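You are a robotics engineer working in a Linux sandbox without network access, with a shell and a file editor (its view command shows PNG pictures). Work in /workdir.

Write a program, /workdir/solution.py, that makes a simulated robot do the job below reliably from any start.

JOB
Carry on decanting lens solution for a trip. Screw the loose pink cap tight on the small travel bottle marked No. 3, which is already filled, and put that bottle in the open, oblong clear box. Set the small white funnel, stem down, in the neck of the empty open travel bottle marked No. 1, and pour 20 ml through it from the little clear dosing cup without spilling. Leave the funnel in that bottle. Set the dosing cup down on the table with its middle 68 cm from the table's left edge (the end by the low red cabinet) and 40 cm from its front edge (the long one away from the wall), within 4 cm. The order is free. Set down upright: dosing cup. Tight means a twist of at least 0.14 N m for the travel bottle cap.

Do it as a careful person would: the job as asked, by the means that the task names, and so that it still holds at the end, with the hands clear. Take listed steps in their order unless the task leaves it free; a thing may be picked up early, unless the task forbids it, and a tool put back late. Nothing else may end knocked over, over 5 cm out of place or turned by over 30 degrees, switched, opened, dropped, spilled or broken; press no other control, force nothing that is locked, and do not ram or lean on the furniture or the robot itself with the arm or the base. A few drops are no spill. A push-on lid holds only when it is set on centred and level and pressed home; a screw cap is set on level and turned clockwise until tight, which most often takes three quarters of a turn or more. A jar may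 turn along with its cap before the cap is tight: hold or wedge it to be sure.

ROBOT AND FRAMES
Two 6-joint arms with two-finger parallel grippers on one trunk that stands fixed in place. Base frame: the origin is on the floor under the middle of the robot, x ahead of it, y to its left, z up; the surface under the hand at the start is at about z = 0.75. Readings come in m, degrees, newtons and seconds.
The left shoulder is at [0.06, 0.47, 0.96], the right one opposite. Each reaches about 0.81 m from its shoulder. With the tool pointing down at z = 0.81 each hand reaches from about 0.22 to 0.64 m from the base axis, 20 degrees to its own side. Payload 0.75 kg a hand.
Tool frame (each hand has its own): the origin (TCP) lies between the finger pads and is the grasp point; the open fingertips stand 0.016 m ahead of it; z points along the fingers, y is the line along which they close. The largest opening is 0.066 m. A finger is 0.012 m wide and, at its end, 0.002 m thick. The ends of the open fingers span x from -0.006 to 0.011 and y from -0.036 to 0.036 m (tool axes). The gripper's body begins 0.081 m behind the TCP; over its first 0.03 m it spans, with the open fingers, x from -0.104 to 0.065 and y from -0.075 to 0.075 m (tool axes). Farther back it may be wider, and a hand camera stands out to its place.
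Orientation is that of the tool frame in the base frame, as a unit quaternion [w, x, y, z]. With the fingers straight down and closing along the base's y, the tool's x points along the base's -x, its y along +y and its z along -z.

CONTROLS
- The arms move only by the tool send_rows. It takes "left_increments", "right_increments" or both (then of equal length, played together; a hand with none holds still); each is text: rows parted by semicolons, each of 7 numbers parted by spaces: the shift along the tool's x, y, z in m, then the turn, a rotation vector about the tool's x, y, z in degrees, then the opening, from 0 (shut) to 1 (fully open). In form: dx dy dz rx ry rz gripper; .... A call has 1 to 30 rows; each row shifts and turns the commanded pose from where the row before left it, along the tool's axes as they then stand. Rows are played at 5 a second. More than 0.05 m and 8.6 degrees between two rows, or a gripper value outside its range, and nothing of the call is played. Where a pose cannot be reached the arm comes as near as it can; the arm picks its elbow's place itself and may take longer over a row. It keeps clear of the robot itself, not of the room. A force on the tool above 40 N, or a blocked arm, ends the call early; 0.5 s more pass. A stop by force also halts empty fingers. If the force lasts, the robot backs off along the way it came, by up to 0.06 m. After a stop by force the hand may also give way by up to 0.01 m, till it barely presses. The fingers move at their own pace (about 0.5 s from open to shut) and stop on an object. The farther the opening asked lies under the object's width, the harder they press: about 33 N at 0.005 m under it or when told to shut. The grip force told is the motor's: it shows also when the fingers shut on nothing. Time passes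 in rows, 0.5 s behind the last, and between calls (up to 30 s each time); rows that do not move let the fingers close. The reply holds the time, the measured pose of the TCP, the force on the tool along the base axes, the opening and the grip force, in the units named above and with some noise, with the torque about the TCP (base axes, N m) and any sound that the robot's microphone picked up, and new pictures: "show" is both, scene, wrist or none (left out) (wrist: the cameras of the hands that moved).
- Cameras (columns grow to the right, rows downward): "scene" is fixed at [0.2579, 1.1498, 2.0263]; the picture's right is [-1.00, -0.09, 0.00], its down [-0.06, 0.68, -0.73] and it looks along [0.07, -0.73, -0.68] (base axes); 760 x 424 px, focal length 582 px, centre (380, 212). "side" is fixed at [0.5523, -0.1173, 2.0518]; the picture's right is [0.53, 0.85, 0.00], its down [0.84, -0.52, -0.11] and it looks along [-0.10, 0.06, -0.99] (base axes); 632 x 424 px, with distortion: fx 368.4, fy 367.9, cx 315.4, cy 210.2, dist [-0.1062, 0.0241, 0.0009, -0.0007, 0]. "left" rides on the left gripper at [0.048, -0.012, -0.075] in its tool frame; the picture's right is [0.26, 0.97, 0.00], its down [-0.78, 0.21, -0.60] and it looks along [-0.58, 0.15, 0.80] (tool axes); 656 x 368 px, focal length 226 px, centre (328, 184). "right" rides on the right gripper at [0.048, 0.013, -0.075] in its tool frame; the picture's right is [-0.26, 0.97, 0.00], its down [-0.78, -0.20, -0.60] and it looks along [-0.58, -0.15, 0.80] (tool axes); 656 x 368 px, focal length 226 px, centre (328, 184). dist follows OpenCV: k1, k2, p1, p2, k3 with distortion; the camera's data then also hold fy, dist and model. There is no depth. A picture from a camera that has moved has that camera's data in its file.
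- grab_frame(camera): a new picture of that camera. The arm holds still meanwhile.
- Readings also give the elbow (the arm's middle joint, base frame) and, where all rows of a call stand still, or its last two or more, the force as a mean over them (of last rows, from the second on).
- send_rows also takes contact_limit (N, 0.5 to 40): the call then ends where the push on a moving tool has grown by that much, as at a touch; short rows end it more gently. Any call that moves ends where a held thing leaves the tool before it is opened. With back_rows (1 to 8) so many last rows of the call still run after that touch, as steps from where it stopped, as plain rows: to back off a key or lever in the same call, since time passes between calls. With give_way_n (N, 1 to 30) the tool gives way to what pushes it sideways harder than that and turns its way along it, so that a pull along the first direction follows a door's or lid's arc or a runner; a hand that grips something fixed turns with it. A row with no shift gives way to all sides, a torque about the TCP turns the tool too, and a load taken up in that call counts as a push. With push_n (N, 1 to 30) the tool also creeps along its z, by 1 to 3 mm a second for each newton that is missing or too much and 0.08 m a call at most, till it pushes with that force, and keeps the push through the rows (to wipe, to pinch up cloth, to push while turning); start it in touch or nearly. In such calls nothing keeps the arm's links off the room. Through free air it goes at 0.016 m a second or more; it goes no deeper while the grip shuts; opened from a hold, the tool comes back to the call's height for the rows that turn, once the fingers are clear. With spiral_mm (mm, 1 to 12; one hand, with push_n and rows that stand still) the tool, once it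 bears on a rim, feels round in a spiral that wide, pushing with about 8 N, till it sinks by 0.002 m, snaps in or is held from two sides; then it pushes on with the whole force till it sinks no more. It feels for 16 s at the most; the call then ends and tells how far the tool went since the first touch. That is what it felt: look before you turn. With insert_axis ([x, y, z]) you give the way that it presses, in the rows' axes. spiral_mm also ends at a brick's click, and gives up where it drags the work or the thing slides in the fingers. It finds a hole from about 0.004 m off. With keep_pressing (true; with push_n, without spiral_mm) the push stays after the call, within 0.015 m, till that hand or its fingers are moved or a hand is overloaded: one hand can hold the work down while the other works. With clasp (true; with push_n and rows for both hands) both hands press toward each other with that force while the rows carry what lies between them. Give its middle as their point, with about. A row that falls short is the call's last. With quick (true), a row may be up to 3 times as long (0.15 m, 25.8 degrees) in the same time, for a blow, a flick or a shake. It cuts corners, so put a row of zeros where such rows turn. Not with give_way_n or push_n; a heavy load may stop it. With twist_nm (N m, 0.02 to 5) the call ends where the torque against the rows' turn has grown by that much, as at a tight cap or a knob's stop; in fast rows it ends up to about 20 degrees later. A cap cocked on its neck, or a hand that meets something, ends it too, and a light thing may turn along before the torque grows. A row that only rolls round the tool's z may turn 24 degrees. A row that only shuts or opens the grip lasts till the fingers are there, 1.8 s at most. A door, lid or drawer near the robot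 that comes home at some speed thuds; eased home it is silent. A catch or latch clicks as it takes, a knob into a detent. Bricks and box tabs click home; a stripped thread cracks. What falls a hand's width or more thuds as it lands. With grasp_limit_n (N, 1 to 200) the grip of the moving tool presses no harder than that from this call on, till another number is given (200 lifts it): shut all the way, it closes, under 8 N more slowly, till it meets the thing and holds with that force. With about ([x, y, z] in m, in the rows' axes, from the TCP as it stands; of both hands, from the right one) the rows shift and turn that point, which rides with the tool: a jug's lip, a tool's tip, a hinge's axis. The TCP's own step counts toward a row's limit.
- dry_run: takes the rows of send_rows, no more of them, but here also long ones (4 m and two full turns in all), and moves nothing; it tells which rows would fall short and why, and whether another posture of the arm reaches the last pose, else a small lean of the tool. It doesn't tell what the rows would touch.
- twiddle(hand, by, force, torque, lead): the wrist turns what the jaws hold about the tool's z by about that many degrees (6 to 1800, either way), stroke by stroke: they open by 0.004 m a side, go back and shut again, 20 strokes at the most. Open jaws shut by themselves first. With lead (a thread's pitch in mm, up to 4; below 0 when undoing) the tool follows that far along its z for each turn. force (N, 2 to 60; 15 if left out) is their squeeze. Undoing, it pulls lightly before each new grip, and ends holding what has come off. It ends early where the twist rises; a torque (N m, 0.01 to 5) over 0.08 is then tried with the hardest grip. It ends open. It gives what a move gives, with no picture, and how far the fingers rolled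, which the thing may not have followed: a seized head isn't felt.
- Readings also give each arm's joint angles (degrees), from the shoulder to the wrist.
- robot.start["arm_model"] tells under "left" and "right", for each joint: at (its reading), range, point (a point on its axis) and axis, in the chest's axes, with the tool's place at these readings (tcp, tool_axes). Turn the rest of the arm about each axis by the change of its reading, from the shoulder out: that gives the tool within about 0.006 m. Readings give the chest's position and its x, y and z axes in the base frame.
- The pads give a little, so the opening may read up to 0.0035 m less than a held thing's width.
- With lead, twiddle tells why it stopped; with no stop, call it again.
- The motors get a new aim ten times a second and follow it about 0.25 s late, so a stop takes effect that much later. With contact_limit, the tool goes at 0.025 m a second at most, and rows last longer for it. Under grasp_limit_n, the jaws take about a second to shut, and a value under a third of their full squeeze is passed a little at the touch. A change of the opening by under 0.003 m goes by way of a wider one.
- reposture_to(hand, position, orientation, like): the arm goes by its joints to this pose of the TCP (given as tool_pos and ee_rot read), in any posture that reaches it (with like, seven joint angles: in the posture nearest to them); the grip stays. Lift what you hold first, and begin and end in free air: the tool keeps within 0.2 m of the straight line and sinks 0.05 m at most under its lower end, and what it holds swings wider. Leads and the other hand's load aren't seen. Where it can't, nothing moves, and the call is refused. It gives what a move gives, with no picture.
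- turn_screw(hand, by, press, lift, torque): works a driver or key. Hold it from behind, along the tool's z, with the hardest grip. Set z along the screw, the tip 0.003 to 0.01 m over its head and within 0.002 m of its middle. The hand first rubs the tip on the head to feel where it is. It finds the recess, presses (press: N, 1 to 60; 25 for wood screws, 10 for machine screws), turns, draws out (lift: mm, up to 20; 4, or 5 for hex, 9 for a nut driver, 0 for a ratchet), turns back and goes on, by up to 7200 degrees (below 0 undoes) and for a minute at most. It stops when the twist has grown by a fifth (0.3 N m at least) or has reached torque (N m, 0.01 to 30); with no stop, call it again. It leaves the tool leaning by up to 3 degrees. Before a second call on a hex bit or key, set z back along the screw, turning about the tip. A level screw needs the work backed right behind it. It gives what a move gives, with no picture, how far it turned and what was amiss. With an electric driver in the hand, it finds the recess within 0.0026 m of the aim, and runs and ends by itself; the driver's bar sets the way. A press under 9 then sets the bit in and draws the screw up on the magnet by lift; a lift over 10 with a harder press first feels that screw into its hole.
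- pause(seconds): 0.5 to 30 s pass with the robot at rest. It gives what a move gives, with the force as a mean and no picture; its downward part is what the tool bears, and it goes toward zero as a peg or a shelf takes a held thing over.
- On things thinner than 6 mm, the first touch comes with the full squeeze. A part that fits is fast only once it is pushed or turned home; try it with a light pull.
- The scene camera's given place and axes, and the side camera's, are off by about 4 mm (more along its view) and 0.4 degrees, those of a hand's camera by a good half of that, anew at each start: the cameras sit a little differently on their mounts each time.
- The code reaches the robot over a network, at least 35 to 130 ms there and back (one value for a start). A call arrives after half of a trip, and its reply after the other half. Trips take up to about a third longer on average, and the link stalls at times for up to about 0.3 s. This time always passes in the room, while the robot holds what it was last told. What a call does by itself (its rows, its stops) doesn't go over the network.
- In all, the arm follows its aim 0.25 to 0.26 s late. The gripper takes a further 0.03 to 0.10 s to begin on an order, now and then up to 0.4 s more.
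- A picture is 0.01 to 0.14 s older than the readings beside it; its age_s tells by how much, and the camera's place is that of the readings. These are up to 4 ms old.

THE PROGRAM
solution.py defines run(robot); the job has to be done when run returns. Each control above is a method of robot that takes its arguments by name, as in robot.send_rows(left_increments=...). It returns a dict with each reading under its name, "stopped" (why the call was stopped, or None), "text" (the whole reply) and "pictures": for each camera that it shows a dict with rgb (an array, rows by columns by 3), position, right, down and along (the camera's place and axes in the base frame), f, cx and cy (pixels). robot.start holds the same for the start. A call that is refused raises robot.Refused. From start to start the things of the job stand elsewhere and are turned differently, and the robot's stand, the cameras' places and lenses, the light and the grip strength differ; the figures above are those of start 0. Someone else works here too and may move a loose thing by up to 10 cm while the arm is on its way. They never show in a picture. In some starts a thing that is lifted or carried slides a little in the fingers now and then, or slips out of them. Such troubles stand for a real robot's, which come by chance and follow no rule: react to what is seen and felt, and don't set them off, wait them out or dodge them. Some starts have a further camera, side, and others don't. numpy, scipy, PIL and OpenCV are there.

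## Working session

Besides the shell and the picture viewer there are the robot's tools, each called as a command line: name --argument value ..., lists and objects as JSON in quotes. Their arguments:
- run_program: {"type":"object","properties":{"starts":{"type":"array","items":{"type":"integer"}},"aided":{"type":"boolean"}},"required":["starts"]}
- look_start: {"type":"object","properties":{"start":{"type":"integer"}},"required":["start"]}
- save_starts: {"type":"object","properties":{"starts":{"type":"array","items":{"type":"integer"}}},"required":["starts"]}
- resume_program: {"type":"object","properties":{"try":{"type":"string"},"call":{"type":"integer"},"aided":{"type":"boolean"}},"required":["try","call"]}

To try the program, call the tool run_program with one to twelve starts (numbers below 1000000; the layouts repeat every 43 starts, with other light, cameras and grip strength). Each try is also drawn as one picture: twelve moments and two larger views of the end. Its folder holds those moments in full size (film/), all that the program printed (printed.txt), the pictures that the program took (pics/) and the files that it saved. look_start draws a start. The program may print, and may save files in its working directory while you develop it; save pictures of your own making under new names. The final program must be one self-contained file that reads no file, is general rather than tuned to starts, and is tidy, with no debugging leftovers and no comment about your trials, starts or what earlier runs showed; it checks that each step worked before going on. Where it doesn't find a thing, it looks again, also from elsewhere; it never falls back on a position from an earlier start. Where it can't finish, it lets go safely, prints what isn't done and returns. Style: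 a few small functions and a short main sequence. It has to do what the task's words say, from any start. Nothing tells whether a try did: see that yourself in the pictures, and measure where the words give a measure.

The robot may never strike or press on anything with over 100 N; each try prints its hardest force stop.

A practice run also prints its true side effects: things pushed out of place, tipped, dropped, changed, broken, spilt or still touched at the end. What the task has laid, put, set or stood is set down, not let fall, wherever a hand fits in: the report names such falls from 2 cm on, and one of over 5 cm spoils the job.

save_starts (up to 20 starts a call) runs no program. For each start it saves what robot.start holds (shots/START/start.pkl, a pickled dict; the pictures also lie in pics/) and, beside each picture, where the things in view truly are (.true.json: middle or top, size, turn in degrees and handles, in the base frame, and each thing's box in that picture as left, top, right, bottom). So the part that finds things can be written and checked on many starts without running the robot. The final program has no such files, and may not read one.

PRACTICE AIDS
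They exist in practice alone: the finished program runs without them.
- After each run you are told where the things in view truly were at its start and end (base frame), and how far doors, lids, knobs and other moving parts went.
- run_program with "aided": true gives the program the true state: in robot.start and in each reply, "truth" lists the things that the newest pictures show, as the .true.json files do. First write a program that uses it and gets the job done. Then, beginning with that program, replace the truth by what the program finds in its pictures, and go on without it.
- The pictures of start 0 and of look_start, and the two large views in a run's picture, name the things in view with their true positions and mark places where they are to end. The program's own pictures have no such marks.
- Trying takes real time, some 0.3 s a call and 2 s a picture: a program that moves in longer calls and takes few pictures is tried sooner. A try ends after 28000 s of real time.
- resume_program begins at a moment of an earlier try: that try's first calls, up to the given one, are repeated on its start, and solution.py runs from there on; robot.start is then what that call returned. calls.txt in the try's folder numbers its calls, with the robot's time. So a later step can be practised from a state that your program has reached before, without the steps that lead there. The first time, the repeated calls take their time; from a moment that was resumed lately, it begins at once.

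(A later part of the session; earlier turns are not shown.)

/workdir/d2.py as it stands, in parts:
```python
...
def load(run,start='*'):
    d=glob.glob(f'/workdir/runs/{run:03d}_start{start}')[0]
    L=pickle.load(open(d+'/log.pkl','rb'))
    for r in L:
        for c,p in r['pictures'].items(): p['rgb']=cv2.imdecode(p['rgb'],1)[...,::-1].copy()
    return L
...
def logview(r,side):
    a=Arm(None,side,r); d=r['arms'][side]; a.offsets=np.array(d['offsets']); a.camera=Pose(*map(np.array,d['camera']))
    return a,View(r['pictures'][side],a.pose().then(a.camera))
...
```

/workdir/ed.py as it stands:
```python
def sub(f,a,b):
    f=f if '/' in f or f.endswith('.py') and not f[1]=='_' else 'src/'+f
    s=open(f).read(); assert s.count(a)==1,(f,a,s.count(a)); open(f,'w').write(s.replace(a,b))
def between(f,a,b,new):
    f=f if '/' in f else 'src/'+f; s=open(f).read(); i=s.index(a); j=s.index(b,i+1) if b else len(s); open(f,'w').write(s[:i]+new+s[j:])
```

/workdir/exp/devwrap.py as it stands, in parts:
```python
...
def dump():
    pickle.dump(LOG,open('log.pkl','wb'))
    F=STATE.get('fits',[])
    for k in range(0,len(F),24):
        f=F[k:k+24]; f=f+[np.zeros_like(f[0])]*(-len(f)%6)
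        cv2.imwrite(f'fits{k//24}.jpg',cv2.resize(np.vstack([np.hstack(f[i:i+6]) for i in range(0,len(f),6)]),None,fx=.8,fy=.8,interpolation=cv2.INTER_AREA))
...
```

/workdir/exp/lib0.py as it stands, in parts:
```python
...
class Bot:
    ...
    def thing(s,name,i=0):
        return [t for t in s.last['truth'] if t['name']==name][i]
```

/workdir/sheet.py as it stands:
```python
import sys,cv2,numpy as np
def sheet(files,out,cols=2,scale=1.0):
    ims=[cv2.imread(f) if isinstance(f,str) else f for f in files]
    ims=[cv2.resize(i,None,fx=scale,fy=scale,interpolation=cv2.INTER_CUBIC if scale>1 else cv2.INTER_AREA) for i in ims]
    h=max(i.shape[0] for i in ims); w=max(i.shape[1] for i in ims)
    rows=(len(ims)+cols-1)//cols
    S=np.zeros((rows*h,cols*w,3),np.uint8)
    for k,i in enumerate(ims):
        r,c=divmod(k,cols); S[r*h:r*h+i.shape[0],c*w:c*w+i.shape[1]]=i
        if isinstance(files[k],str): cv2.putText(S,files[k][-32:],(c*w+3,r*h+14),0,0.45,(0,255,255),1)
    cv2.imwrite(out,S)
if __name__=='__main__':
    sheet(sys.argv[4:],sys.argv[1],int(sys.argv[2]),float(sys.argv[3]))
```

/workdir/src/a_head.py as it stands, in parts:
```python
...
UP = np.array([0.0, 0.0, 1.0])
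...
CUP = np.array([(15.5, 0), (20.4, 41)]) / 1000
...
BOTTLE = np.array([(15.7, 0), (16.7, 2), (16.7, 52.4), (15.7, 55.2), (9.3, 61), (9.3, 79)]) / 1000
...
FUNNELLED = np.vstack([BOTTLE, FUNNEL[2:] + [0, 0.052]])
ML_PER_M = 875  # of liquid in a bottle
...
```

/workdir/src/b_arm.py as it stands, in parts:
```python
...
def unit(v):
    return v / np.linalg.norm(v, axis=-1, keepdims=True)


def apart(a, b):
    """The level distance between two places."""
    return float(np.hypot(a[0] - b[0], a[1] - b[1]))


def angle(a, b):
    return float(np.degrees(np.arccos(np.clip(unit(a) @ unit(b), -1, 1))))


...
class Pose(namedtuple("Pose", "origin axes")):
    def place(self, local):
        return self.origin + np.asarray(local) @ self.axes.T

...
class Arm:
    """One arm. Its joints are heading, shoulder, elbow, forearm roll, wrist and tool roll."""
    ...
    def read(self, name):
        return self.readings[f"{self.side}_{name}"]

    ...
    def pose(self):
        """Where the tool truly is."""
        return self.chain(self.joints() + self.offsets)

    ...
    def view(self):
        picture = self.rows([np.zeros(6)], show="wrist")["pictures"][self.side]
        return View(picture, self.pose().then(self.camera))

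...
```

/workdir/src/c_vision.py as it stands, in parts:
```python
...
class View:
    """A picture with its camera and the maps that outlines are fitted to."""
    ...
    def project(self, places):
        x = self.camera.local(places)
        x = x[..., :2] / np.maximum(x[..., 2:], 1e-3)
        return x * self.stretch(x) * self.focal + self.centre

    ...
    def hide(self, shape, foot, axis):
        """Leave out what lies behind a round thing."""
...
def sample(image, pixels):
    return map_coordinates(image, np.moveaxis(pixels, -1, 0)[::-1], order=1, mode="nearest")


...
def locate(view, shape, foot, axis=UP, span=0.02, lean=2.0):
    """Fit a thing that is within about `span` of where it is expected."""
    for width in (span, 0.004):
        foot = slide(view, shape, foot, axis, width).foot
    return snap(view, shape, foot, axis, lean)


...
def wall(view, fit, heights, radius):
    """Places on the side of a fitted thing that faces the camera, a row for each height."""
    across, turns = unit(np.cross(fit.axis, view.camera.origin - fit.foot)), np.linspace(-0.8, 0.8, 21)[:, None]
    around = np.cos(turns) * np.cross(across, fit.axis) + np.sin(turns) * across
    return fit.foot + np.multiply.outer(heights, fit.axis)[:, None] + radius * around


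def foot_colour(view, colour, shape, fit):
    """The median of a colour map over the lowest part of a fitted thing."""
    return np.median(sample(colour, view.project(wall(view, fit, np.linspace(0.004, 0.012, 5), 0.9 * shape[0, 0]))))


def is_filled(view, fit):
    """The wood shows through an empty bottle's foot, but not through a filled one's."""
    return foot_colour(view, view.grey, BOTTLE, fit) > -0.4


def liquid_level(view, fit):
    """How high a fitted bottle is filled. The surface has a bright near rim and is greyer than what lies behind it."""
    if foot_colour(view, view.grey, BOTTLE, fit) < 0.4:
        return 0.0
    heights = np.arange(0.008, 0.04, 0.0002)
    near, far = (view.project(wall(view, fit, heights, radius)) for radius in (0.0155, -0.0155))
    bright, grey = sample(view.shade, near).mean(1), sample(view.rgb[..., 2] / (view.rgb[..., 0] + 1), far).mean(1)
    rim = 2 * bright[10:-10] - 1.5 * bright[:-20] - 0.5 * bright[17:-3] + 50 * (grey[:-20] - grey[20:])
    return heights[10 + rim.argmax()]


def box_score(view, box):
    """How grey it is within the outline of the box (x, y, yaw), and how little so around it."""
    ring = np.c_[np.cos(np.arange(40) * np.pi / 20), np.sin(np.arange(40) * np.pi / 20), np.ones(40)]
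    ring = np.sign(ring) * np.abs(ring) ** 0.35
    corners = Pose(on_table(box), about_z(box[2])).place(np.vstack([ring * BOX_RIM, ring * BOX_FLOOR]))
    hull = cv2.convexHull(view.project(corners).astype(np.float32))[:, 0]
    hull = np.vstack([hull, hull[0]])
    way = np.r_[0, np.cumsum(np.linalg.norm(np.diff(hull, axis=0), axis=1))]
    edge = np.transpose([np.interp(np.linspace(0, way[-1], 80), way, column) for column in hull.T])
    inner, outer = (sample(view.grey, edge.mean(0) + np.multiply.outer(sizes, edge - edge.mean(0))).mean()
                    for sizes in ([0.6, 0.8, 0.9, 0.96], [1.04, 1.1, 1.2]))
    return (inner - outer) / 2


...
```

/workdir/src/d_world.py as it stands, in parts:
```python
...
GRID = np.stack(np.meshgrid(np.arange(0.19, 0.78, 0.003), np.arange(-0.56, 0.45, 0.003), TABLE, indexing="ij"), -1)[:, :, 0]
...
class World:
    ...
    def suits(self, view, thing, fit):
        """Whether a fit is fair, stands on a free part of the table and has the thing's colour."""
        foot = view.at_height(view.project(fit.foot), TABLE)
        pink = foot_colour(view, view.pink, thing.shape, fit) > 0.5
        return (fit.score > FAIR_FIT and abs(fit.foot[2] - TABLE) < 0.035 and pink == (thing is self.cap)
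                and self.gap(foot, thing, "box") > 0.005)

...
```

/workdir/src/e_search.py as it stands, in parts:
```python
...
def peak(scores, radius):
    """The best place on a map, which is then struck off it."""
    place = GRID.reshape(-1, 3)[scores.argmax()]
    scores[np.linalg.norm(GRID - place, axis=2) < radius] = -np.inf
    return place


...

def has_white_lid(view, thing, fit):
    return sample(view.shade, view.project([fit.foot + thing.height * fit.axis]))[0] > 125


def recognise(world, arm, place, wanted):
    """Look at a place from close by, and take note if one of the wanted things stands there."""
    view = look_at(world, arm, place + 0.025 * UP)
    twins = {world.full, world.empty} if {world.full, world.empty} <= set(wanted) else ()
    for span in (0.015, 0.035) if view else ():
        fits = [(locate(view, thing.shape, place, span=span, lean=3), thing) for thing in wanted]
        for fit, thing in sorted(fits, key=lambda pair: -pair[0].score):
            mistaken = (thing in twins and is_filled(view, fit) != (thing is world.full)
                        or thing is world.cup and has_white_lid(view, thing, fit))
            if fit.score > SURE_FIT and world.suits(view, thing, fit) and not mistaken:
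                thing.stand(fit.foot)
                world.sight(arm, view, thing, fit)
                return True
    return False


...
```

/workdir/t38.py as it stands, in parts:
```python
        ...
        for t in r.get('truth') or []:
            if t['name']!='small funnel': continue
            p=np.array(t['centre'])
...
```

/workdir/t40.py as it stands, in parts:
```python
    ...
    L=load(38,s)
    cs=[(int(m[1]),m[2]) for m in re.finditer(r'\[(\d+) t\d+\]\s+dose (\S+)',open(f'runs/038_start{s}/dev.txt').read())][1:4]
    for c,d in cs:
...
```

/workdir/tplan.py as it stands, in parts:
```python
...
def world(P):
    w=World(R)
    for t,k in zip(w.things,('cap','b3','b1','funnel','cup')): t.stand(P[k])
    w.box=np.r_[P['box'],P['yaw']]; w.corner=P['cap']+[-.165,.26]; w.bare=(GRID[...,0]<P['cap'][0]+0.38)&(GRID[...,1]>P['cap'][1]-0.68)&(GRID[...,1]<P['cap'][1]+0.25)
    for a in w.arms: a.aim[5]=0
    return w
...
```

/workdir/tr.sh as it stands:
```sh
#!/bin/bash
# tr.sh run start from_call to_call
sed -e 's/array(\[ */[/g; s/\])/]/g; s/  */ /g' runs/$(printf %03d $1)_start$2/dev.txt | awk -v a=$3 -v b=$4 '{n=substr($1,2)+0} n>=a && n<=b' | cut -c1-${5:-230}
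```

View /workdir/o.jpg

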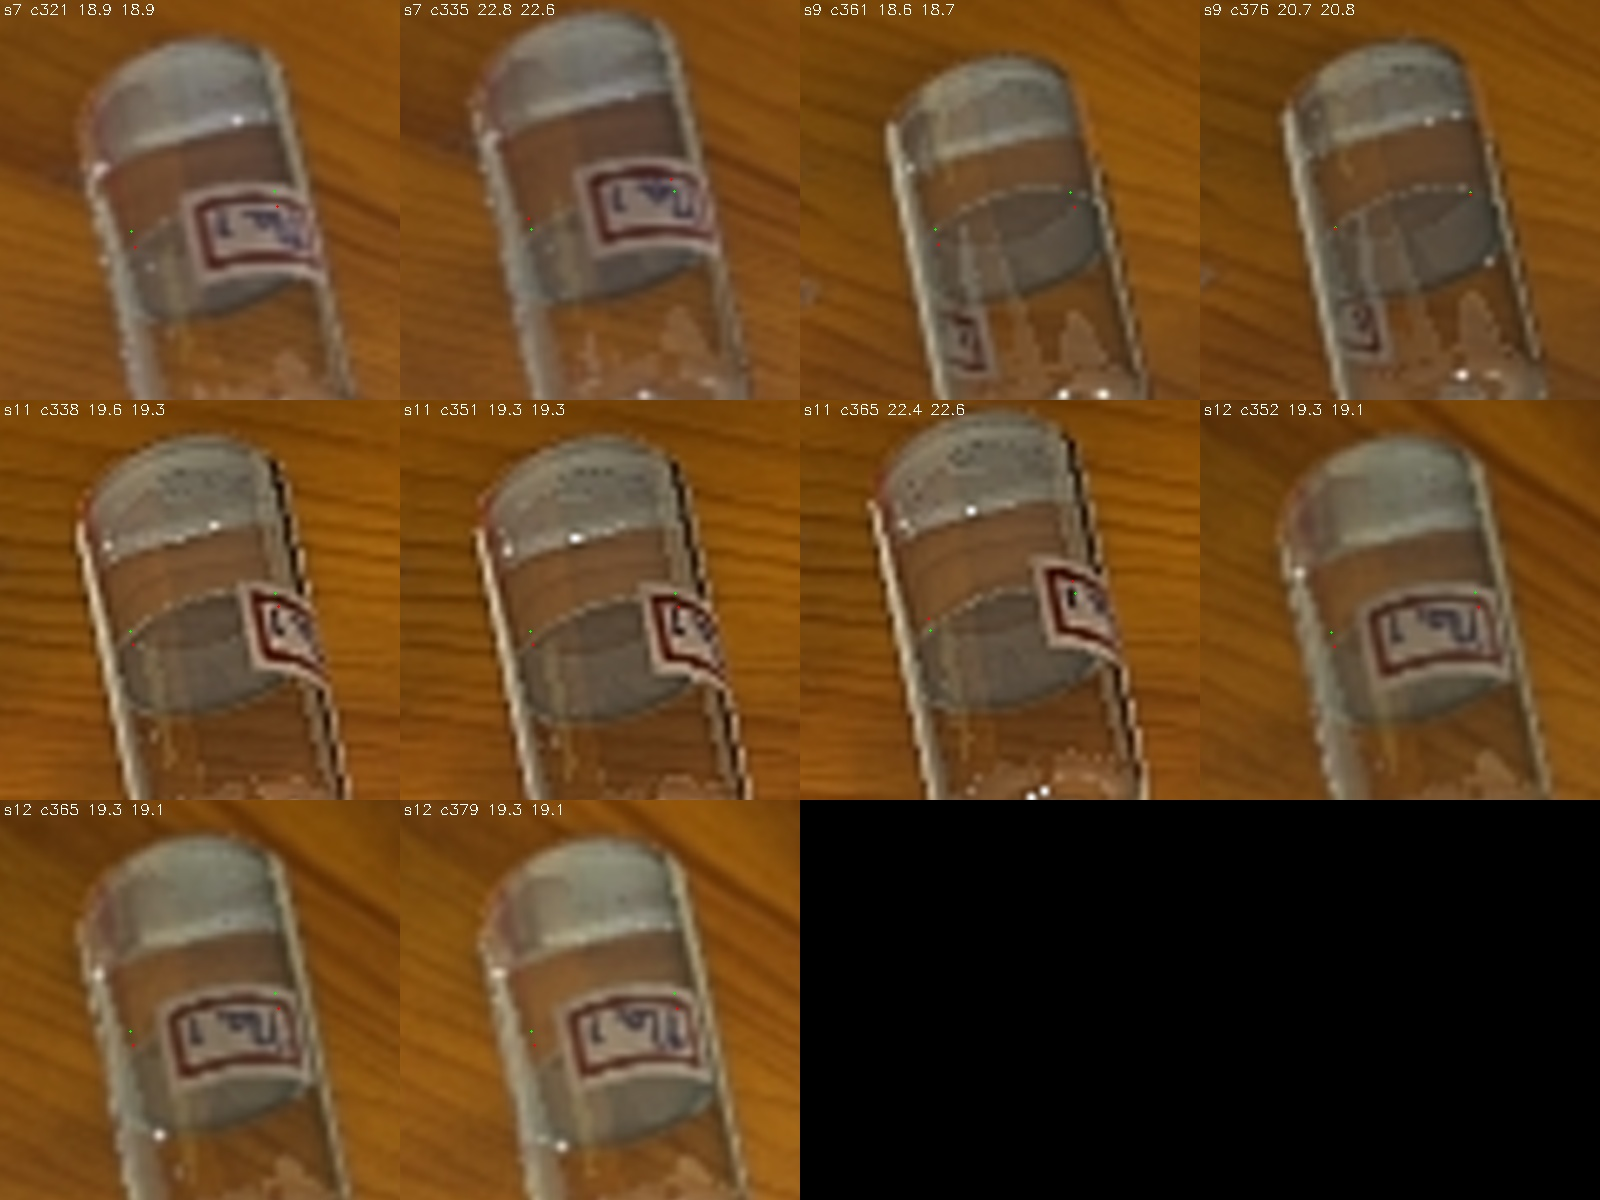

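```bash
cd /workdir && ./tr.sh 38 9 325 380 200 | head -30; cat t33.py t37.py; cat > t41.py <<'E'
from d2 import *
import re
for s in (1,7,9,10,11,12,17):
    L=load(38,s); txt=open(f'runs/038_start{s}/dev.txt').read()
    c0=[int(m[1]) for m in re.finditer(r'\[(\d+) t\d+\] tip_cup',txt)][0]
    out=[]
    for c in range(c0,c0+13):
        r=L[c]; w=r.get('world')
        side=[k for k in w['arms'] if w['arms'][k]['load']][0]
        a=Arm.__new__(Arm); a.side=side; a.readings=r; a.shoulder=np.array([0.06, 0.47 if side == "left" else -0.47, 0.96]); a.offsets=np.array(r['arms'][side]['offsets'])
        up=a.pose().axes@np.array(w['arms'][side]['load'][2])
        out.append(round(angle(up,UP),1))
    print(s,side,out,np.round(a.offsets,1),[l.split('load')[1][:110] for l in txt.split('\n') if 'load' in l and 'cup' in l][1])
E
python3 t41.py | head
```

```text
[330 t598] sees l b1 True [0.64] moved [ 1. -1.4 1.7] err ([-3, 0], 0)
[330 t598] pour 
[330 t598] pick ('cup', 'right', 50, None)
[334 t608] sees r cup True [0.85] moved [-0.4 -0.5 -0.3] err ([-1, 2], 0)
[337 t614] sees r cup True [0.59] moved [-0.8 0.2 3.6] err ([-1, 3], 0)
[344 t631] load r cup 0 foot [19.3 0. 18.3] up [0. 0. 0.] gap 0.0331 true tilt 1 err [1 4 2] z 123 
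[346 t636] load r cup 0 foot [12.6 0. 12.7] up [0. 0. 0.] gap 0.031 true tilt 1 err [-2 6 0] z 136 
[346 t636] sees r b1 True [0.57] moved [-0.7 2.6 -1.1] err ([-4, 2], 0)
[346 t636] dose 0.0
[346 t636] tip_cup 70
[361 t692] load r cup 0 foot [12.6 0. 12.7] up [0. 0. 0.] gap 0.031 true tilt 2 err [-1 4 0] z 127 
[361 t692] sees r b1 True [0.67] moved [-0.5 0. -0.5] err ([-4, 2], 0)
[361 t692] dose 18.6
[361 t692] tip_cup 75
[376 t751] load r cup 0 foot [9.1 0. 9.7] up [0. 0. 0.] gap 0.0299 true tilt 2 err [-1 5 0] z 132 
[376 t751] sees r b1 True [0.66] moved [ 1.3 -0.2 0.1] err ([-3, 2], 0)
[376 t751] dose 20.7
[376 t751] park_cup 
[376 t751] set_down ('right', [572, -182, 750]
[379 t759] load r cup 0 foot [9.1 0. 9.7] up [0. 0. 0.] gap 0.0299 true tilt 1 err [1 4 3] z 21 
from d2 import *
import re,os
out=[]
for d in sorted(glob.glob('runs/0[23]*')):
    run=int(d[5:8]); s=d.split('start')[1]
    if run<27 or not os.path.exists(d+'/dev.txt'): continue
    txt=open(d+'/dev.txt').read()
    m=re.findall(r'\[(\d+) t\d+\]\s+filled\? b1 (\S+)',txt); p=re.findall(r'\[(\d+) t\d+\] pour',txt)
    if not p: continue
    m=[int(c) for c,_ in m if int(c)>int(p[0])]
    if not m: continue
    L=load(run,s); c=m[0]; side=list(L[c]['pictures'])[0]
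    W=L[c]['world']; pre=[k for k in range(int(p[0]),c) if side in L[k]['pictures']][-1]
    for k,tag in ((pre,'before'),(c,'after')):
        a,v=logview(L[k],side); ld=L[k]['world']['arms'][side]['load']
        out.append(dict(name=f'{run}_{s} {tag}',picture=v.picture,camera=tuple(v.camera),foot=np.array(L[k]['world']['feet']['funnelled'][0]),cup=(a.pose().place(ld[1]),a.pose().axes@ld[2])))
L=load(34,8); a,v=logview(L[40],'right'); ld=L[40]['world']['arms']['right']['load']
out.append(dict(name='34_8 after',picture=v.picture,camera=tuple(v.camera),foot=np.array(L[40]['world']['feet']['funnelled'][0]),cup=(a.pose().place(ld[1]),a.pose().axes@ld[2])))
pickle.dump(out,open('levels.pkl','wb')); print([o['name'] for o in out])
from d2 import *
for o in pickle.load(open('levels.pkl','rb')):
    v=View(o['picture'],Pose(*o['camera'])); v.hide(CUP,*o['cup']); fit=locate(v,FUNNELLED,o['foot'],span=0.006)
    print(o['name'],'%.2f %.1f'%(foot_colour(v,v.grey,BOTTLE,fit),liquid_level(v,fit)*ML_PER_M),end=' | ')
1 right [0.5, 0.4, 12.1, 21.0, 33.0, 45.3, 57.7, 69.9, 70.0, 54.9, 28.0, 0.5, 0.3] [ 0.4  0.3 -0.2 -0.4 -0.8  0.1]  r cup 0 foot [23.6  0.  14.9] up [0. 0. 0.] gap 0.034 true tilt 0 err [1 1 1] z 128 
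7 right [1.3, 0.3, 11.6, 21.1, 33.1, 45.0, 57.4, 69.8, 69.9, 55.0, 28.5, 0.6, 0.4] [-1.7  0.  -0.3  2.8  0.7 -0.6]  r cup 0 foot [19.7  0.  15.3] up [0. 0. 0.] gap 0.0333 true tilt 2 err [4 0 0] z 133 
9 right [0.2, 0.5, 0.4, 11.8, 20.9, 32.8, 45.2, 57.6, 69.8, 69.9, 54.6, 28.1, 0.7] [ 0.1  0.  -0.2  0.9  0.8  2.1]  r cup 0 foot [12.6  0.  12.7] up [0. 0. 0.] gap 0.031 true tilt 1 err [-2  6  0] z 136 
10 right [0.9, 0.3, 11.8, 21.1, 33.0, 45.3, 57.8, 69.4, 69.6, 55.3, 27.9, 0.4, 0.7] [ 0.3  0.2  0.1 -1.6  0.3  1.3]  r cup 0 foot [19.   0.  15.6] up [0. 0. 0.] gap 0.0336 true tilt 1 err [-1 -2  1] z 132 
11 right [0.8, 0.2, 11.9, 21.1, 32.8, 45.5, 57.6, 70.0, 70.1, 55.1, 28.5, 0.4, 0.6] [-0.  -0.   0.  -0.7  0.9 -1.6]  r cup 0.65 foot [16.  -0.6 24.3] up [ 0.  -0.2 -0. ] gap 0.0337 true tilt 1 err [ 0 -3 -2] z 23 
12 right [0.4, 0.1, 11.9, 20.8, 33.2, 45.3, 57.5, 69.8, 69.9, 55.2, 28.0, 0.2, 0.6] [-0.6  0.3 -0.2 -0.3  1.7  1.4]  r cup 0 foot [21.9  0.  16.5] up [0. 0. 0.] gap 0.0335 true tilt 0 err [-1  0  0] z 129 
17 right [0.4, 0.3, 12.0, 21.0, 33.2, 45.5, 57.8, 69.8, 69.9, 54.9, 28.1, 0.4, 0.9] [ 0.9 -0.1  0.2 -1.5 -1.2 -3.9]  r cup 0 foot [19.3  0.  17.5] up [0. 0. 0.] gap 0.0336 true tilt 0 err [1 1 0] z 127 
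```

```bash
cd /workdir && cat > t42.py <<'E'
from d2 import *
import re
out=[]
for s in (1,7,9,10,11,12,17):
    L=load(38,s)
    for m in list(re.finditer(r'\[(\d+) t\d+\]\s+dose (\S+)',open(f'runs/038_start{s}/dev.txt').read()))[1:]:
        c=int(m[1]); r=L[c]; side=list(r['pictures'])[0]; a,v=logview(r,side); ld=r['world']['arms'][side]['load']
        out.append(dict(name=f'38_{s} c{c}',picture=v.picture,camera=tuple(v.camera),foot=np.array(r['world']['feet']['funnelled'][0]),cup=(a.pose().place(ld[1]),a.pose().axes@ld[2])))
pickle.dump(out,open('levels2.pkl','wb'))
rows=[]
for o in out+[o for o in pickle.load(open('levels.pkl','rb')) if 'after' in o['name']]:
    v=View(o['picture'],Pose(*o['camera'])); v.hide(CUP,*o['cup']); fit=locate(v,FUNNELLED,o['foot'],span=0.006)
    H=np.arange(0.05,-0.006,-0.0002); across=unit(np.cross(fit.axis,v.camera.origin-fit.foot)); turns=np.linspace(-1.2,1.2,60)[:,None]
    around=np.cos(turns)*np.cross(across,fit.axis)+np.sin(turns)*across
    ims=[]
    for rad in (0.016,-0.016):
        px=v.project(fit.foot+np.multiply.outer(H,fit.axis)[:,None]+rad*around).astype(np.float32)
        im=cv2.remap(np.clip(v.rgb*1.3,0,255).astype(np.uint8)[...,::-1].copy(),px,None,cv2.INTER_CUBIC)
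        for h in (0,0.024): im[np.abs(H-h).argmin(),:6]=(0,255,0)
        ims.append(im)
    im=np.hstack(ims+[np.zeros((len(H),6,3),np.uint8)]); cv2.putText(im,o['name'][:11],(3,12),0,0.4,(255,255,255),1); rows.append(im)
rows+=[np.zeros_like(rows[0])]*(-len(rows)%11)
cv2.imwrite('o.jpg',np.vstack([np.hstack(rows[i:i+11]) for i in range(0,len(rows),11)]),[1,92])
E
python3 t42.py | head
```

```text
(no output)
```

View /workdir/o.jpg

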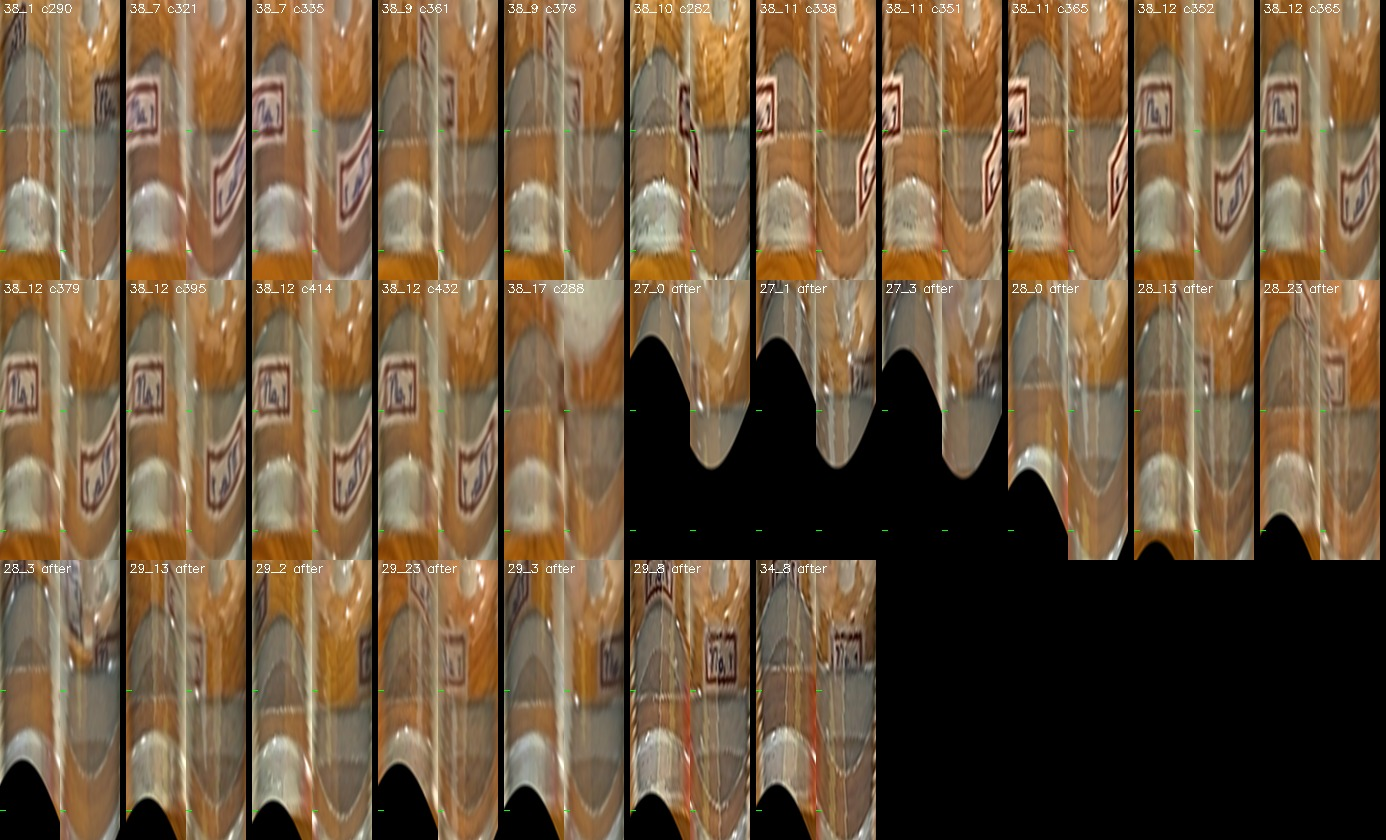

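```bash
cd /workdir && cat > t43.py <<'E'
from d2 import *
def level2(view,fit):
    heights=np.arange(0.008,0.034,0.0002)
    grey=sample(view.rgb[...,2]/(view.rgb[...,0]+1),view.project(wall(view,fit,heights,-0.0155)))
    step=np.tanh((grey[:-10]-grey[10:])/0.25).mean(1)
    return heights[5+step.argmax()],step.max()
for o in pickle.load(open('levels2.pkl','rb'))+pickle.load(open('levels.pkl','rb')):
    v=View(o['picture'],Pose(*o['camera'])); v.hide(CUP,*o['cup']); fit=locate(v,FUNNELLED,o['foot'],span=0.006)
    h,s=level2(v,fit)
    print(o['name'],'foot %.2f old %.1f new %.1f s %.2f'%(foot_colour(v,v.grey,BOTTLE,fit),liquid_level(v,fit)*ML_PER_M,h*ML_PER_M,s))
E
python3 t43.py | head -60
```

```text
38_1 c290 foot 1.00 old 21.4 new 21.7 s 0.51
38_7 c321 foot 1.00 old 18.9 new 21.0 s 0.69
38_7 c335 foot 1.00 old 22.8 new 23.3 s 0.77
38_9 c361 foot 1.00 old 18.6 new 18.6 s 0.55
38_9 c376 foot 1.00 old 20.7 new 20.7 s 0.54
38_10 c282 foot 1.00 old 20.8 new 21.2 s 0.72
38_11 c338 foot 1.00 old 19.6 new 20.5 s 0.67
38_11 c351 foot 1.00 old 19.3 new 21.7 s 0.68
38_11 c365 foot 1.00 old 22.4 new 23.1 s 0.76
38_12 c352 foot 1.00 old 19.3 new 21.2 s 0.64
38_12 c365 foot 1.00 old 19.3 new 22.8 s 0.64
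38_12 c379 foot 1.00 old 19.3 new 24.9 s 0.67
38_12 c395 foot 1.00 old 19.3 new 25.4 s 0.66
38_12 c414 foot 1.00 old 19.1 new 24.9 s 0.69
38_12 c432 foot 1.00 old 19.3 new 25.4 s 0.68
38_17 c288 foot 1.00 old 20.8 new 22.2 s 0.58
27_0 before foot 0.00 old 0.0 new 28.7 s 0.15
27_0 after foot 0.00 old 0.0 new 22.4 s 0.72
27_1 before foot 0.00 old 0.0 new 21.9 s 0.11
27_1 after foot 0.00 old 0.0 new 25.2 s 0.52
27_3 before foot 0.00 old 0.0 new 16.8 s 0.03
27_3 after foot 0.00 old 0.0 new 25.0 s 0.56
28_0 before foot 0.00 old 0.0 new 9.1 s 0.04
28_0 after foot 0.00 old 0.0 new 25.7 s 0.74
28_13 before foot -0.21 old 0.0 new 15.8 s 0.05
28_13 after foot 1.00 old 24.0 new 25.2 s 0.53
28_23 before foot -0.85 old 0.0 new 22.6 s 0.12
28_23 after foot 1.00 old 20.8 new 21.7 s 0.47
28_3 before foot 0.00 old 0.0 new 8.8 s 0.02
28_3 after foot 0.15 old 0.0 new 25.7 s 0.55
29_13 before foot -0.31 old 0.0 new 17.0 s 0.03
29_13 after foot 1.00 old 19.4 new 21.2 s 0.50
29_2 before foot -0.31 old 0.0 new 13.7 s 0.11
29_2 after foot 1.00 old 17.3 new 18.4 s 0.73
29_23 before foot 0.00 old 0.0 new 28.7 s 0.11
29_23 after foot 0.99 old 19.1 new 18.9 s 0.47
29_3 before foot -0.37 old 0.0 new 28.7 s 0.03
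29_3 after foot 1.00 old 18.2 new 18.9 s 0.54
29_8 before foot 0.00 old 0.0 new 22.6 s 0.51
29_8 after foot 1.00 old 19.8 new 22.1 s 0.79
34_8 after foot 1.00 old 24.7 new 26.3 s 0.42
```

```bash
cd /workdir && python3 - <<'E'
from ed import *
between('src/c_vision.py','def liquid_level','def box_score','''def liquid_level(view, fit):
    """How high a fitted bottle is filled: the surface is greyer than the wood beyond its far edge."""
    if foot_colour(view, view.grey, BOTTLE, fit) < 0.4:
        return 0.0
    heights = np.arange(0.008, 0.034, 0.0002)
    grey = sample(view.rgb[..., 2] / (view.rgb[..., 0] + 1), view.project(wall(view, fit, heights, -0.0155)))
    return heights[5 + np.tanh((grey[:-10] - grey[10:]) / 0.25).mean(1).argmax()]


''')
sub('src/c_vision.py','def is_filled','''def top_colour(view, colour, shape, fit):
    return sample(colour, view.project([fit.foot + shape[-1, 1] * fit.axis]))[0]


def is_filled''')
sub('src/d_world.py','''        pink = foot_colour(view, view.pink, thing.shape, fit) > 0.5
''','''        pink = (top_colour if thing is self.cap else foot_colour)(view, view.pink, thing.shape, fit) > 0.5
''')
between('src/e_search.py','def has_white_lid','def recognise','')
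sub('src/e_search.py','thing is world.cup and has_white_lid(view, thing, fit))','thing is world.cup and top_colour(view, view.shade, CUP, fit) > 125)  # a jar with a white lid')
E
sed -n '/def liquid_level/,/def box_score/p' src/c_vision.py | head -14; grep -n "def recognise" -B4 src/e_search.py; cat ed.py; ./tr.sh 38 4 215 290 170 | head -40; cat tplan.py | head -50
```

```text
def liquid_level(view, fit):
    """How high a fitted bottle is filled: the surface is greyer than the wood beyond its far edge."""
    if foot_colour(view, view.grey, BOTTLE, fit) < 0.4:
        return 0.0
    heights = np.arange(0.008, 0.034, 0.0002)
    grey = sample(view.rgb[..., 2] / (view.rgb[..., 0] + 1), view.project(wall(view, fit, heights, -0.0155)))
    return heights[5 + np.tanh((grey[:-10] - grey[10:]) / 0.25).mean(1).argmax()]


def box_score(view, box):
108-        if any(sees_box(world, arm, place) for arm in world.nearest_arms(place)):
109-            return
110-
111-
112:def recognise(world, arm, place, wanted):
def sub(f,a,b):
    f=f if '/' in f or f.endswith('.py') and not f[1]=='_' else 'src/'+f
    s=open(f).read(); assert s.count(a)==1,(f,a,s.count(a)); open(f,'w').write(s.replace(a,b))
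def between(f,a,b,new):
    f=f if '/' in f else 'src/'+f; s=open(f).read(); i=s.index(a); j=s.index(b,i+1) if b else len(s); open(f,'w').write(s[:i]+new+s[j:])
[220 t498] screw_cap_on 
[220 t498] pick ('cap', 'left', 0, 0)
[224 t509] sees l cap True [0.84] moved [-0.9 -2.1 0.1] err ([2, -1], 0)
[227 t514] sees l cap False [0.89] moved [0. 0. 0.] err ([2, -1], 0)
[227 t514] TROUBLE the pink cap is not where it should be
[227 t514] free_cup 
[227 t514] seat_funnel 
[227 t514] pick ('funnel', 'left', 25, None)
[230 t519] sees l funnel True [0.88] moved [0.4 0.1 0.3] err ([2, 0], 0)
[233 t523] sees l funnel False [0.12] moved [0. 0. 0.] err ([-68, 93], 69)
[233 t523] TROUBLE the funnel is not where it should be
[233 t523] regroup 
[238 t532] sees l cap True [0.8] moved [-0.2 -0.2 -0.1] err ([2, -1], 0)
[240 t535] sees l b3 True [0.72] moved [-0.2 0.4 -0. ] err ([2, 0], 0)
[242 t538] sees l b1 True [0.69] moved [-0.1 0.2 0.4] err ([1, 0], 0)
[246 t548] sees r funnel False [0.1] moved [0. 0. 0.] err ([-68, 93], 69)
[250 t558] sees l funnel False [0.12] moved [0. 0. 0.] err ([-68, 93], 69)
[254 t568] sees r cup True [0.83] moved [-0.1 0.2 0. ] err ([1, 0], 0)
[258 t578] box l True ([-3, 0], 180)
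[258 t578] find_missing ['funnel']
exec(open("d2.py").read())
import time
A=pickle.load(open('layouts.pkl','rb')); L0=load(18,0)[0]
class R: start=L0
def world(P):
    w=World(R)
    for t,k in zip(w.things,('cap','b3','b1','funnel','cup')): t.stand(P[k])
    w.box=np.r_[P['box'],P['yaw']]; w.corner=P['cap']+[-.165,.26]; w.bare=(GRID[...,0]<P['cap'][0]+0.38)&(GRID[...,1]>P['cap'][1]-0.68)&(GRID[...,1]<P['cap'][1]+0.25)
    for a in w.arms: a.aim[5]=0
    return w
def name(g): return '%s%.0f%s'%(g.arm.side[0],angle(g.up,-UP),'' if not g.roll else '/%d'%g.roll)
OUT=[]
def pick(world,grip,thing):
    OUT.append(thing.name.split()[-1][:3]+':'+name(grip)); grip.arm.load=Load(thing,-thing.waist*grip.up,grip.up); grip.arm.at=thing.foot; thing.foot=None; grip.arm.roll=grip.roll
def set_down(world,arm,foot):
    OUT.append('->%.0f'%(100*apart(arm.at,foot))); arm.load.thing.stand(foot); arm.load=None
World.sees=lambda *a:True
Arm.view=lambda a:None
Arm.pose=lambda a:Pose(a.at,np.eye(3))
class Done(Exception): pass
_take=take
def take(*a):
    w.arm=_take(*a); raise Done
def upto(step):
  for w.least_bend in (50,44,38,32):
    try: return step(w)
    except Done: OUT.append('|'); return w.arm
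    except NoRoom: OUT.append('RELAX')
  raise Trouble('none')
def plan(w):
    arm=upto(screw_cap_on); w.join(w.cap,w.full,w.capped); w.capped.foot=None; arm.load=Load(w.capped,0.083*UP,-UP); arm.at=np.array([.33,.12,1]); arm.roll=0
    arm=upto(pack_bottle); arm.load=None; w.things.remove(w.capped)
    upto(free_cup); arm=upto(seat_funnel); arm.load=None; w.join(w.funnel,w.empty,w.funnelled)
    b=w.funnelled; arm=upto(pour); arm.at=b.foot; rooms=[]
    for roll in (0,21,45,70,80):
        rooms.append(w.room(arm,arm.posture(b.at(b.height),*tipped(arm.load,roll)),0.035))
    OUT.append('room %.0f'%(1e3*min(rooms))); upto(park_cup)
if __name__=='__main__':
  for s,P in A.items():
    OUT.clear(); t0=time.time(); w=world(P)
    try: plan(w)
    except Trouble as e: OUT.append('TROUBLE '+str(e))
    print(s,' '.join(OUT),'%.0fs'%(time.time()-t0))
```

```bash
cd /workdir && cat > t44.py <<'E'
from d2 import *
import re
D=[]
for run,s in ((38,4),(38,14),(38,15),(29,16)):
    L=load(run,s)
    for c,r in enumerate(L):
        t=[t for t in r.get('truth') or [] if t['name']=='small funnel']
        if t and t[0]['tilt']>50 and r['pictures']:
            for side in r['pictures']:
                if side in ('left','right'): a,v=logview(r,side)
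                else: v=View(r['pictures'][side])
                px=v.project(np.array([t[0]['centre']]))[0]; h,w=v.shade.shape
                D.append(dict(name=f'{run}_{s} c{c}',side=side,picture=v.picture,camera=tuple(v.camera),truth=t[0],px=px,far=np.linalg.norm(v.camera.origin-t[0]['centre'])))
    print(run,s,len(D),D[-1]['truth'])
pickle.dump(D,open('lying.pkl','wb'))
ims=[]
for s in ('38_4 ','38_14','38_15','29_16'):
    E=[d for d in D if d['name'].startswith(s)]
    pick=[d for d in E if d['side']=='scene'][:1]+sorted([d for d in E if d['side'] in('left','right') and 40<d['px'][0]<610 and 30<d['px'][1]<340],key=lambda d:d['far'])[:1]
    for d in pick:
        im=cv2.resize(d['picture']['rgb'][...,::-1].copy(),(656,368)); cv2.putText(im,d['name']+' %.2f'%d['far'],(3,14),0,0.5,(255,255,255),1); ims.append(im)
ims+=[np.zeros_like(ims[0])]*(len(ims)%2)
cv2.imwrite('o.jpg',np.vstack([np.hstack(ims[i:i+2]) for i in range(0,len(ims),2)]))
E
python3 t44.py | cut -c1-330 | head
```

```text
38 4 145 {'name': 'small funnel', 'centre': [0.412, -0.093, 0.765], 'size': [0.051, 0.051, 0.056], 'yaw': -2.0, 'tilt': 69, 'foot_top_z': [0.723, 0.807]}
38 14 277 {'name': 'small funnel', 'centre': [0.294, 0.059, 0.765], 'size': [0.051, 0.051, 0.056], 'yaw': -157.0, 'tilt': 69, 'foot_top_z': [0.725, 0.805]}
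38 15 413 {'name': 'small funnel', 'centre': [0.267, 0.196, 0.765], 'size': [0.051, 0.051, 0.056], 'yaw': -103.0, 'tilt': 69, 'foot_top_z': [0.729, 0.801]}
29 16 572 {'name': 'small funnel', 'centre': [0.246, -0.197, 0.765], 'size': [0.051, 0.051, 0.056], 'yaw': 25.0, 'tilt': 69, 'foot_top_z': [0.722, 0.808]}
```

View /workdir/o.jpg

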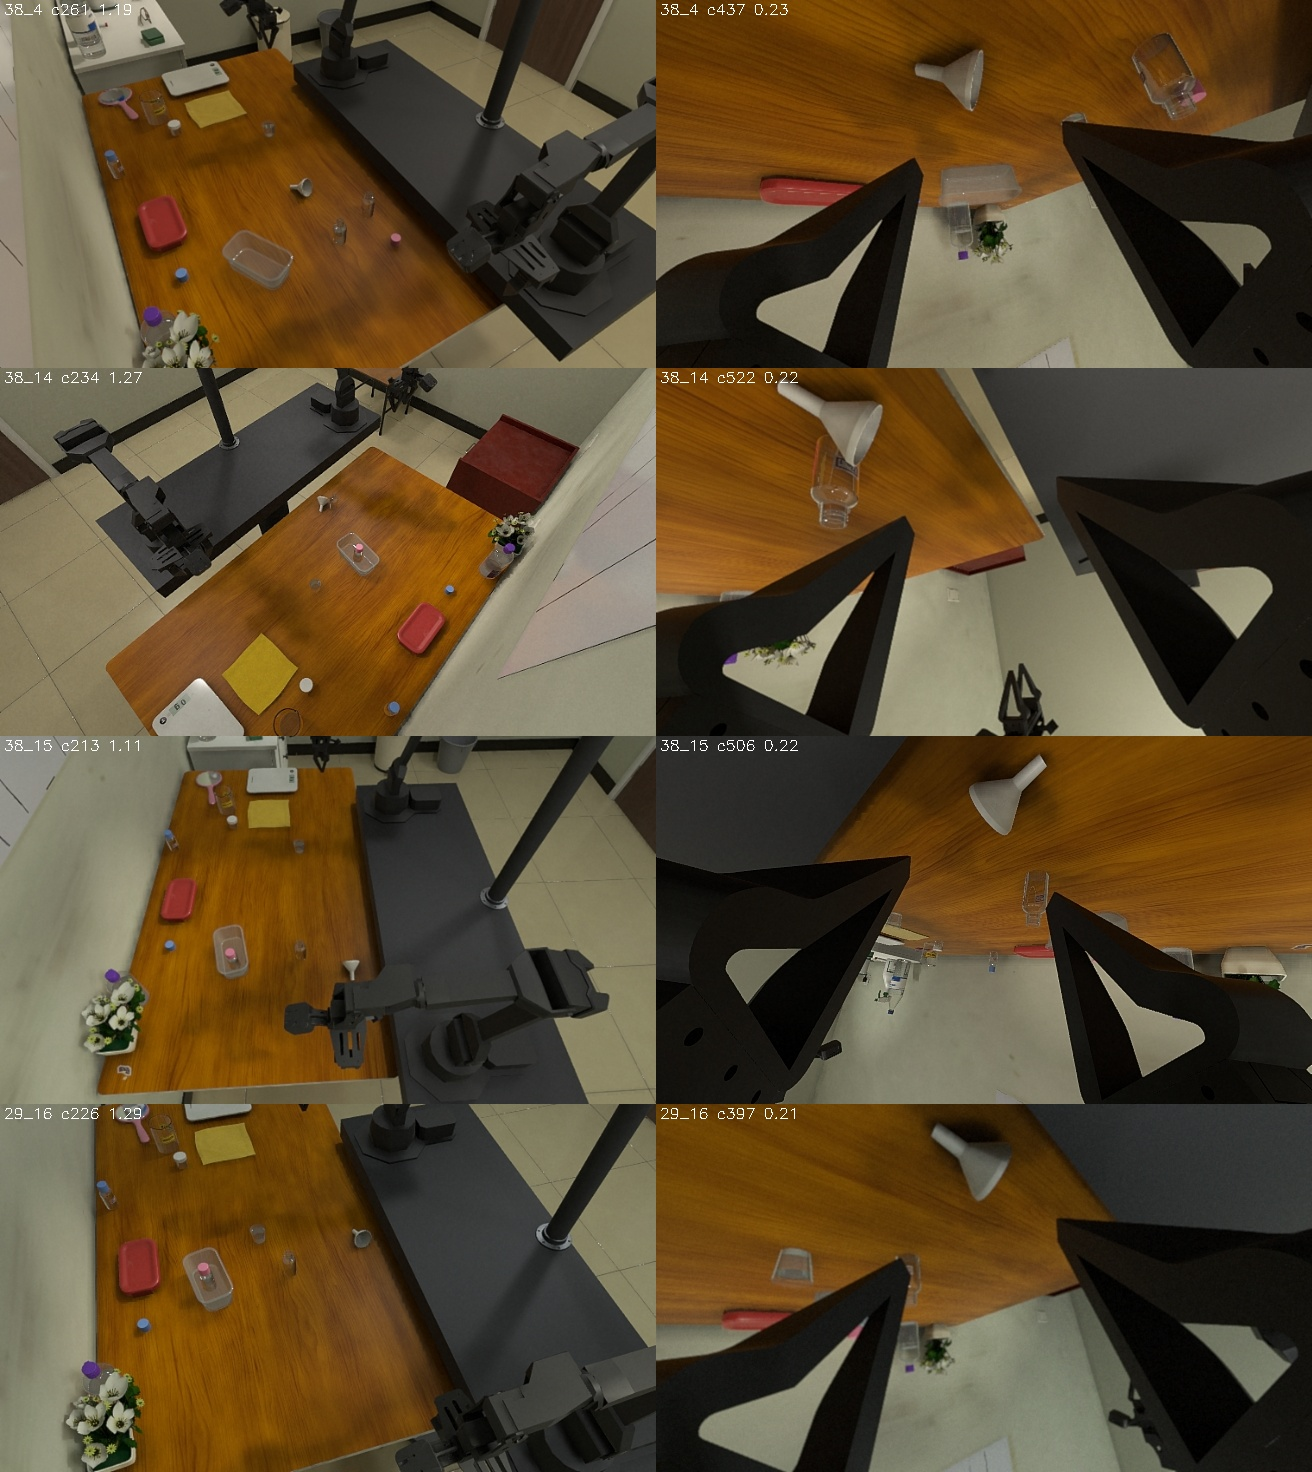

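```bash
cd /workdir && cat > t45.py <<'E'
from d2 import *
import time
D=pickle.load(open('lying.pkl','rb'))
def colour_map(views,colour,height):
    pixels=[v.project(GRID+height*UP) for v in views]
    return sum(sample(colour(v)*v.free,p) for v,p in zip(views,pixels))/(sum(sample(v.free,p) for v,p in zip(views,pixels))+0.3)
white=lambda v:np.clip(v.shade/60-0.8,0,1)
ims=[]
for i,d in enumerate(D):
    if d['side']!='scene': continue
    G=[d]+[e for e in D[i+1:i+8] if e['side']!='scene']; G=G[:1+sum(e['side']=='side' for e in G)+6]
    views=[View(e['picture'],Pose(*e['camera'])) for e in G]
    m=colour_map(views,white,0.022); sc=cv2.GaussianBlur(m,(0,0),3)-cv2.GaussianBlur(m,(0,0),12)
    if len([1 for e in D[:i] if e['side']=='scene' and e['name'][:5]==d['name'][:5]])>2: continue
    ims.append(np.clip(m*255,0,255).astype(np.uint8))
    out=[]
    for k in range(3):
        v=sc.max(); p=peak(sc,0.04); out.append('%.2f d%.0f'%(v,1e3*apart(p,d['truth']['centre'])))
    print(d['name'],len(views),out)
cv2.imwrite('o.jpg',np.vstack([np.hstack(ims[i:i+4]) for i in range(0,12,4)]))
E
python3 t45.py | head -20
```

```text
38_4 c261 8 ['0.52 d502', '0.50 d385', '0.42 d308']
38_4 c287 8 ['0.52 d502', '0.50 d385', '0.43 d23']
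38_4 c321 8 ['0.55 d502', '0.51 d311', '0.51 d385']
38_14 c234 8 ['0.61 d690', '0.56 d16', '0.39 d129']
38_14 c267 8 ['0.62 d690', '0.53 d19', '0.39 d128']
38_14 c300 8 ['0.61 d692', '0.52 d16', '0.41 d121']
38_15 c213 8 ['0.58 d21', '0.55 d806', '0.27 d422']
38_15 c245 8 ['0.56 d806', '0.38 d26', '0.32 d338']
38_15 c277 8 ['0.59 d806', '0.50 d28', '0.31 d341']
29_16 c226 8 ['0.39 d13', '0.31 d281', '0.28 d394']
29_16 c274 8 ['0.42 d13', '0.31 d390', '0.29 d400']
29_16 c322 8 ['0.32 d25', '0.31 d390', '0.29 d397']
```

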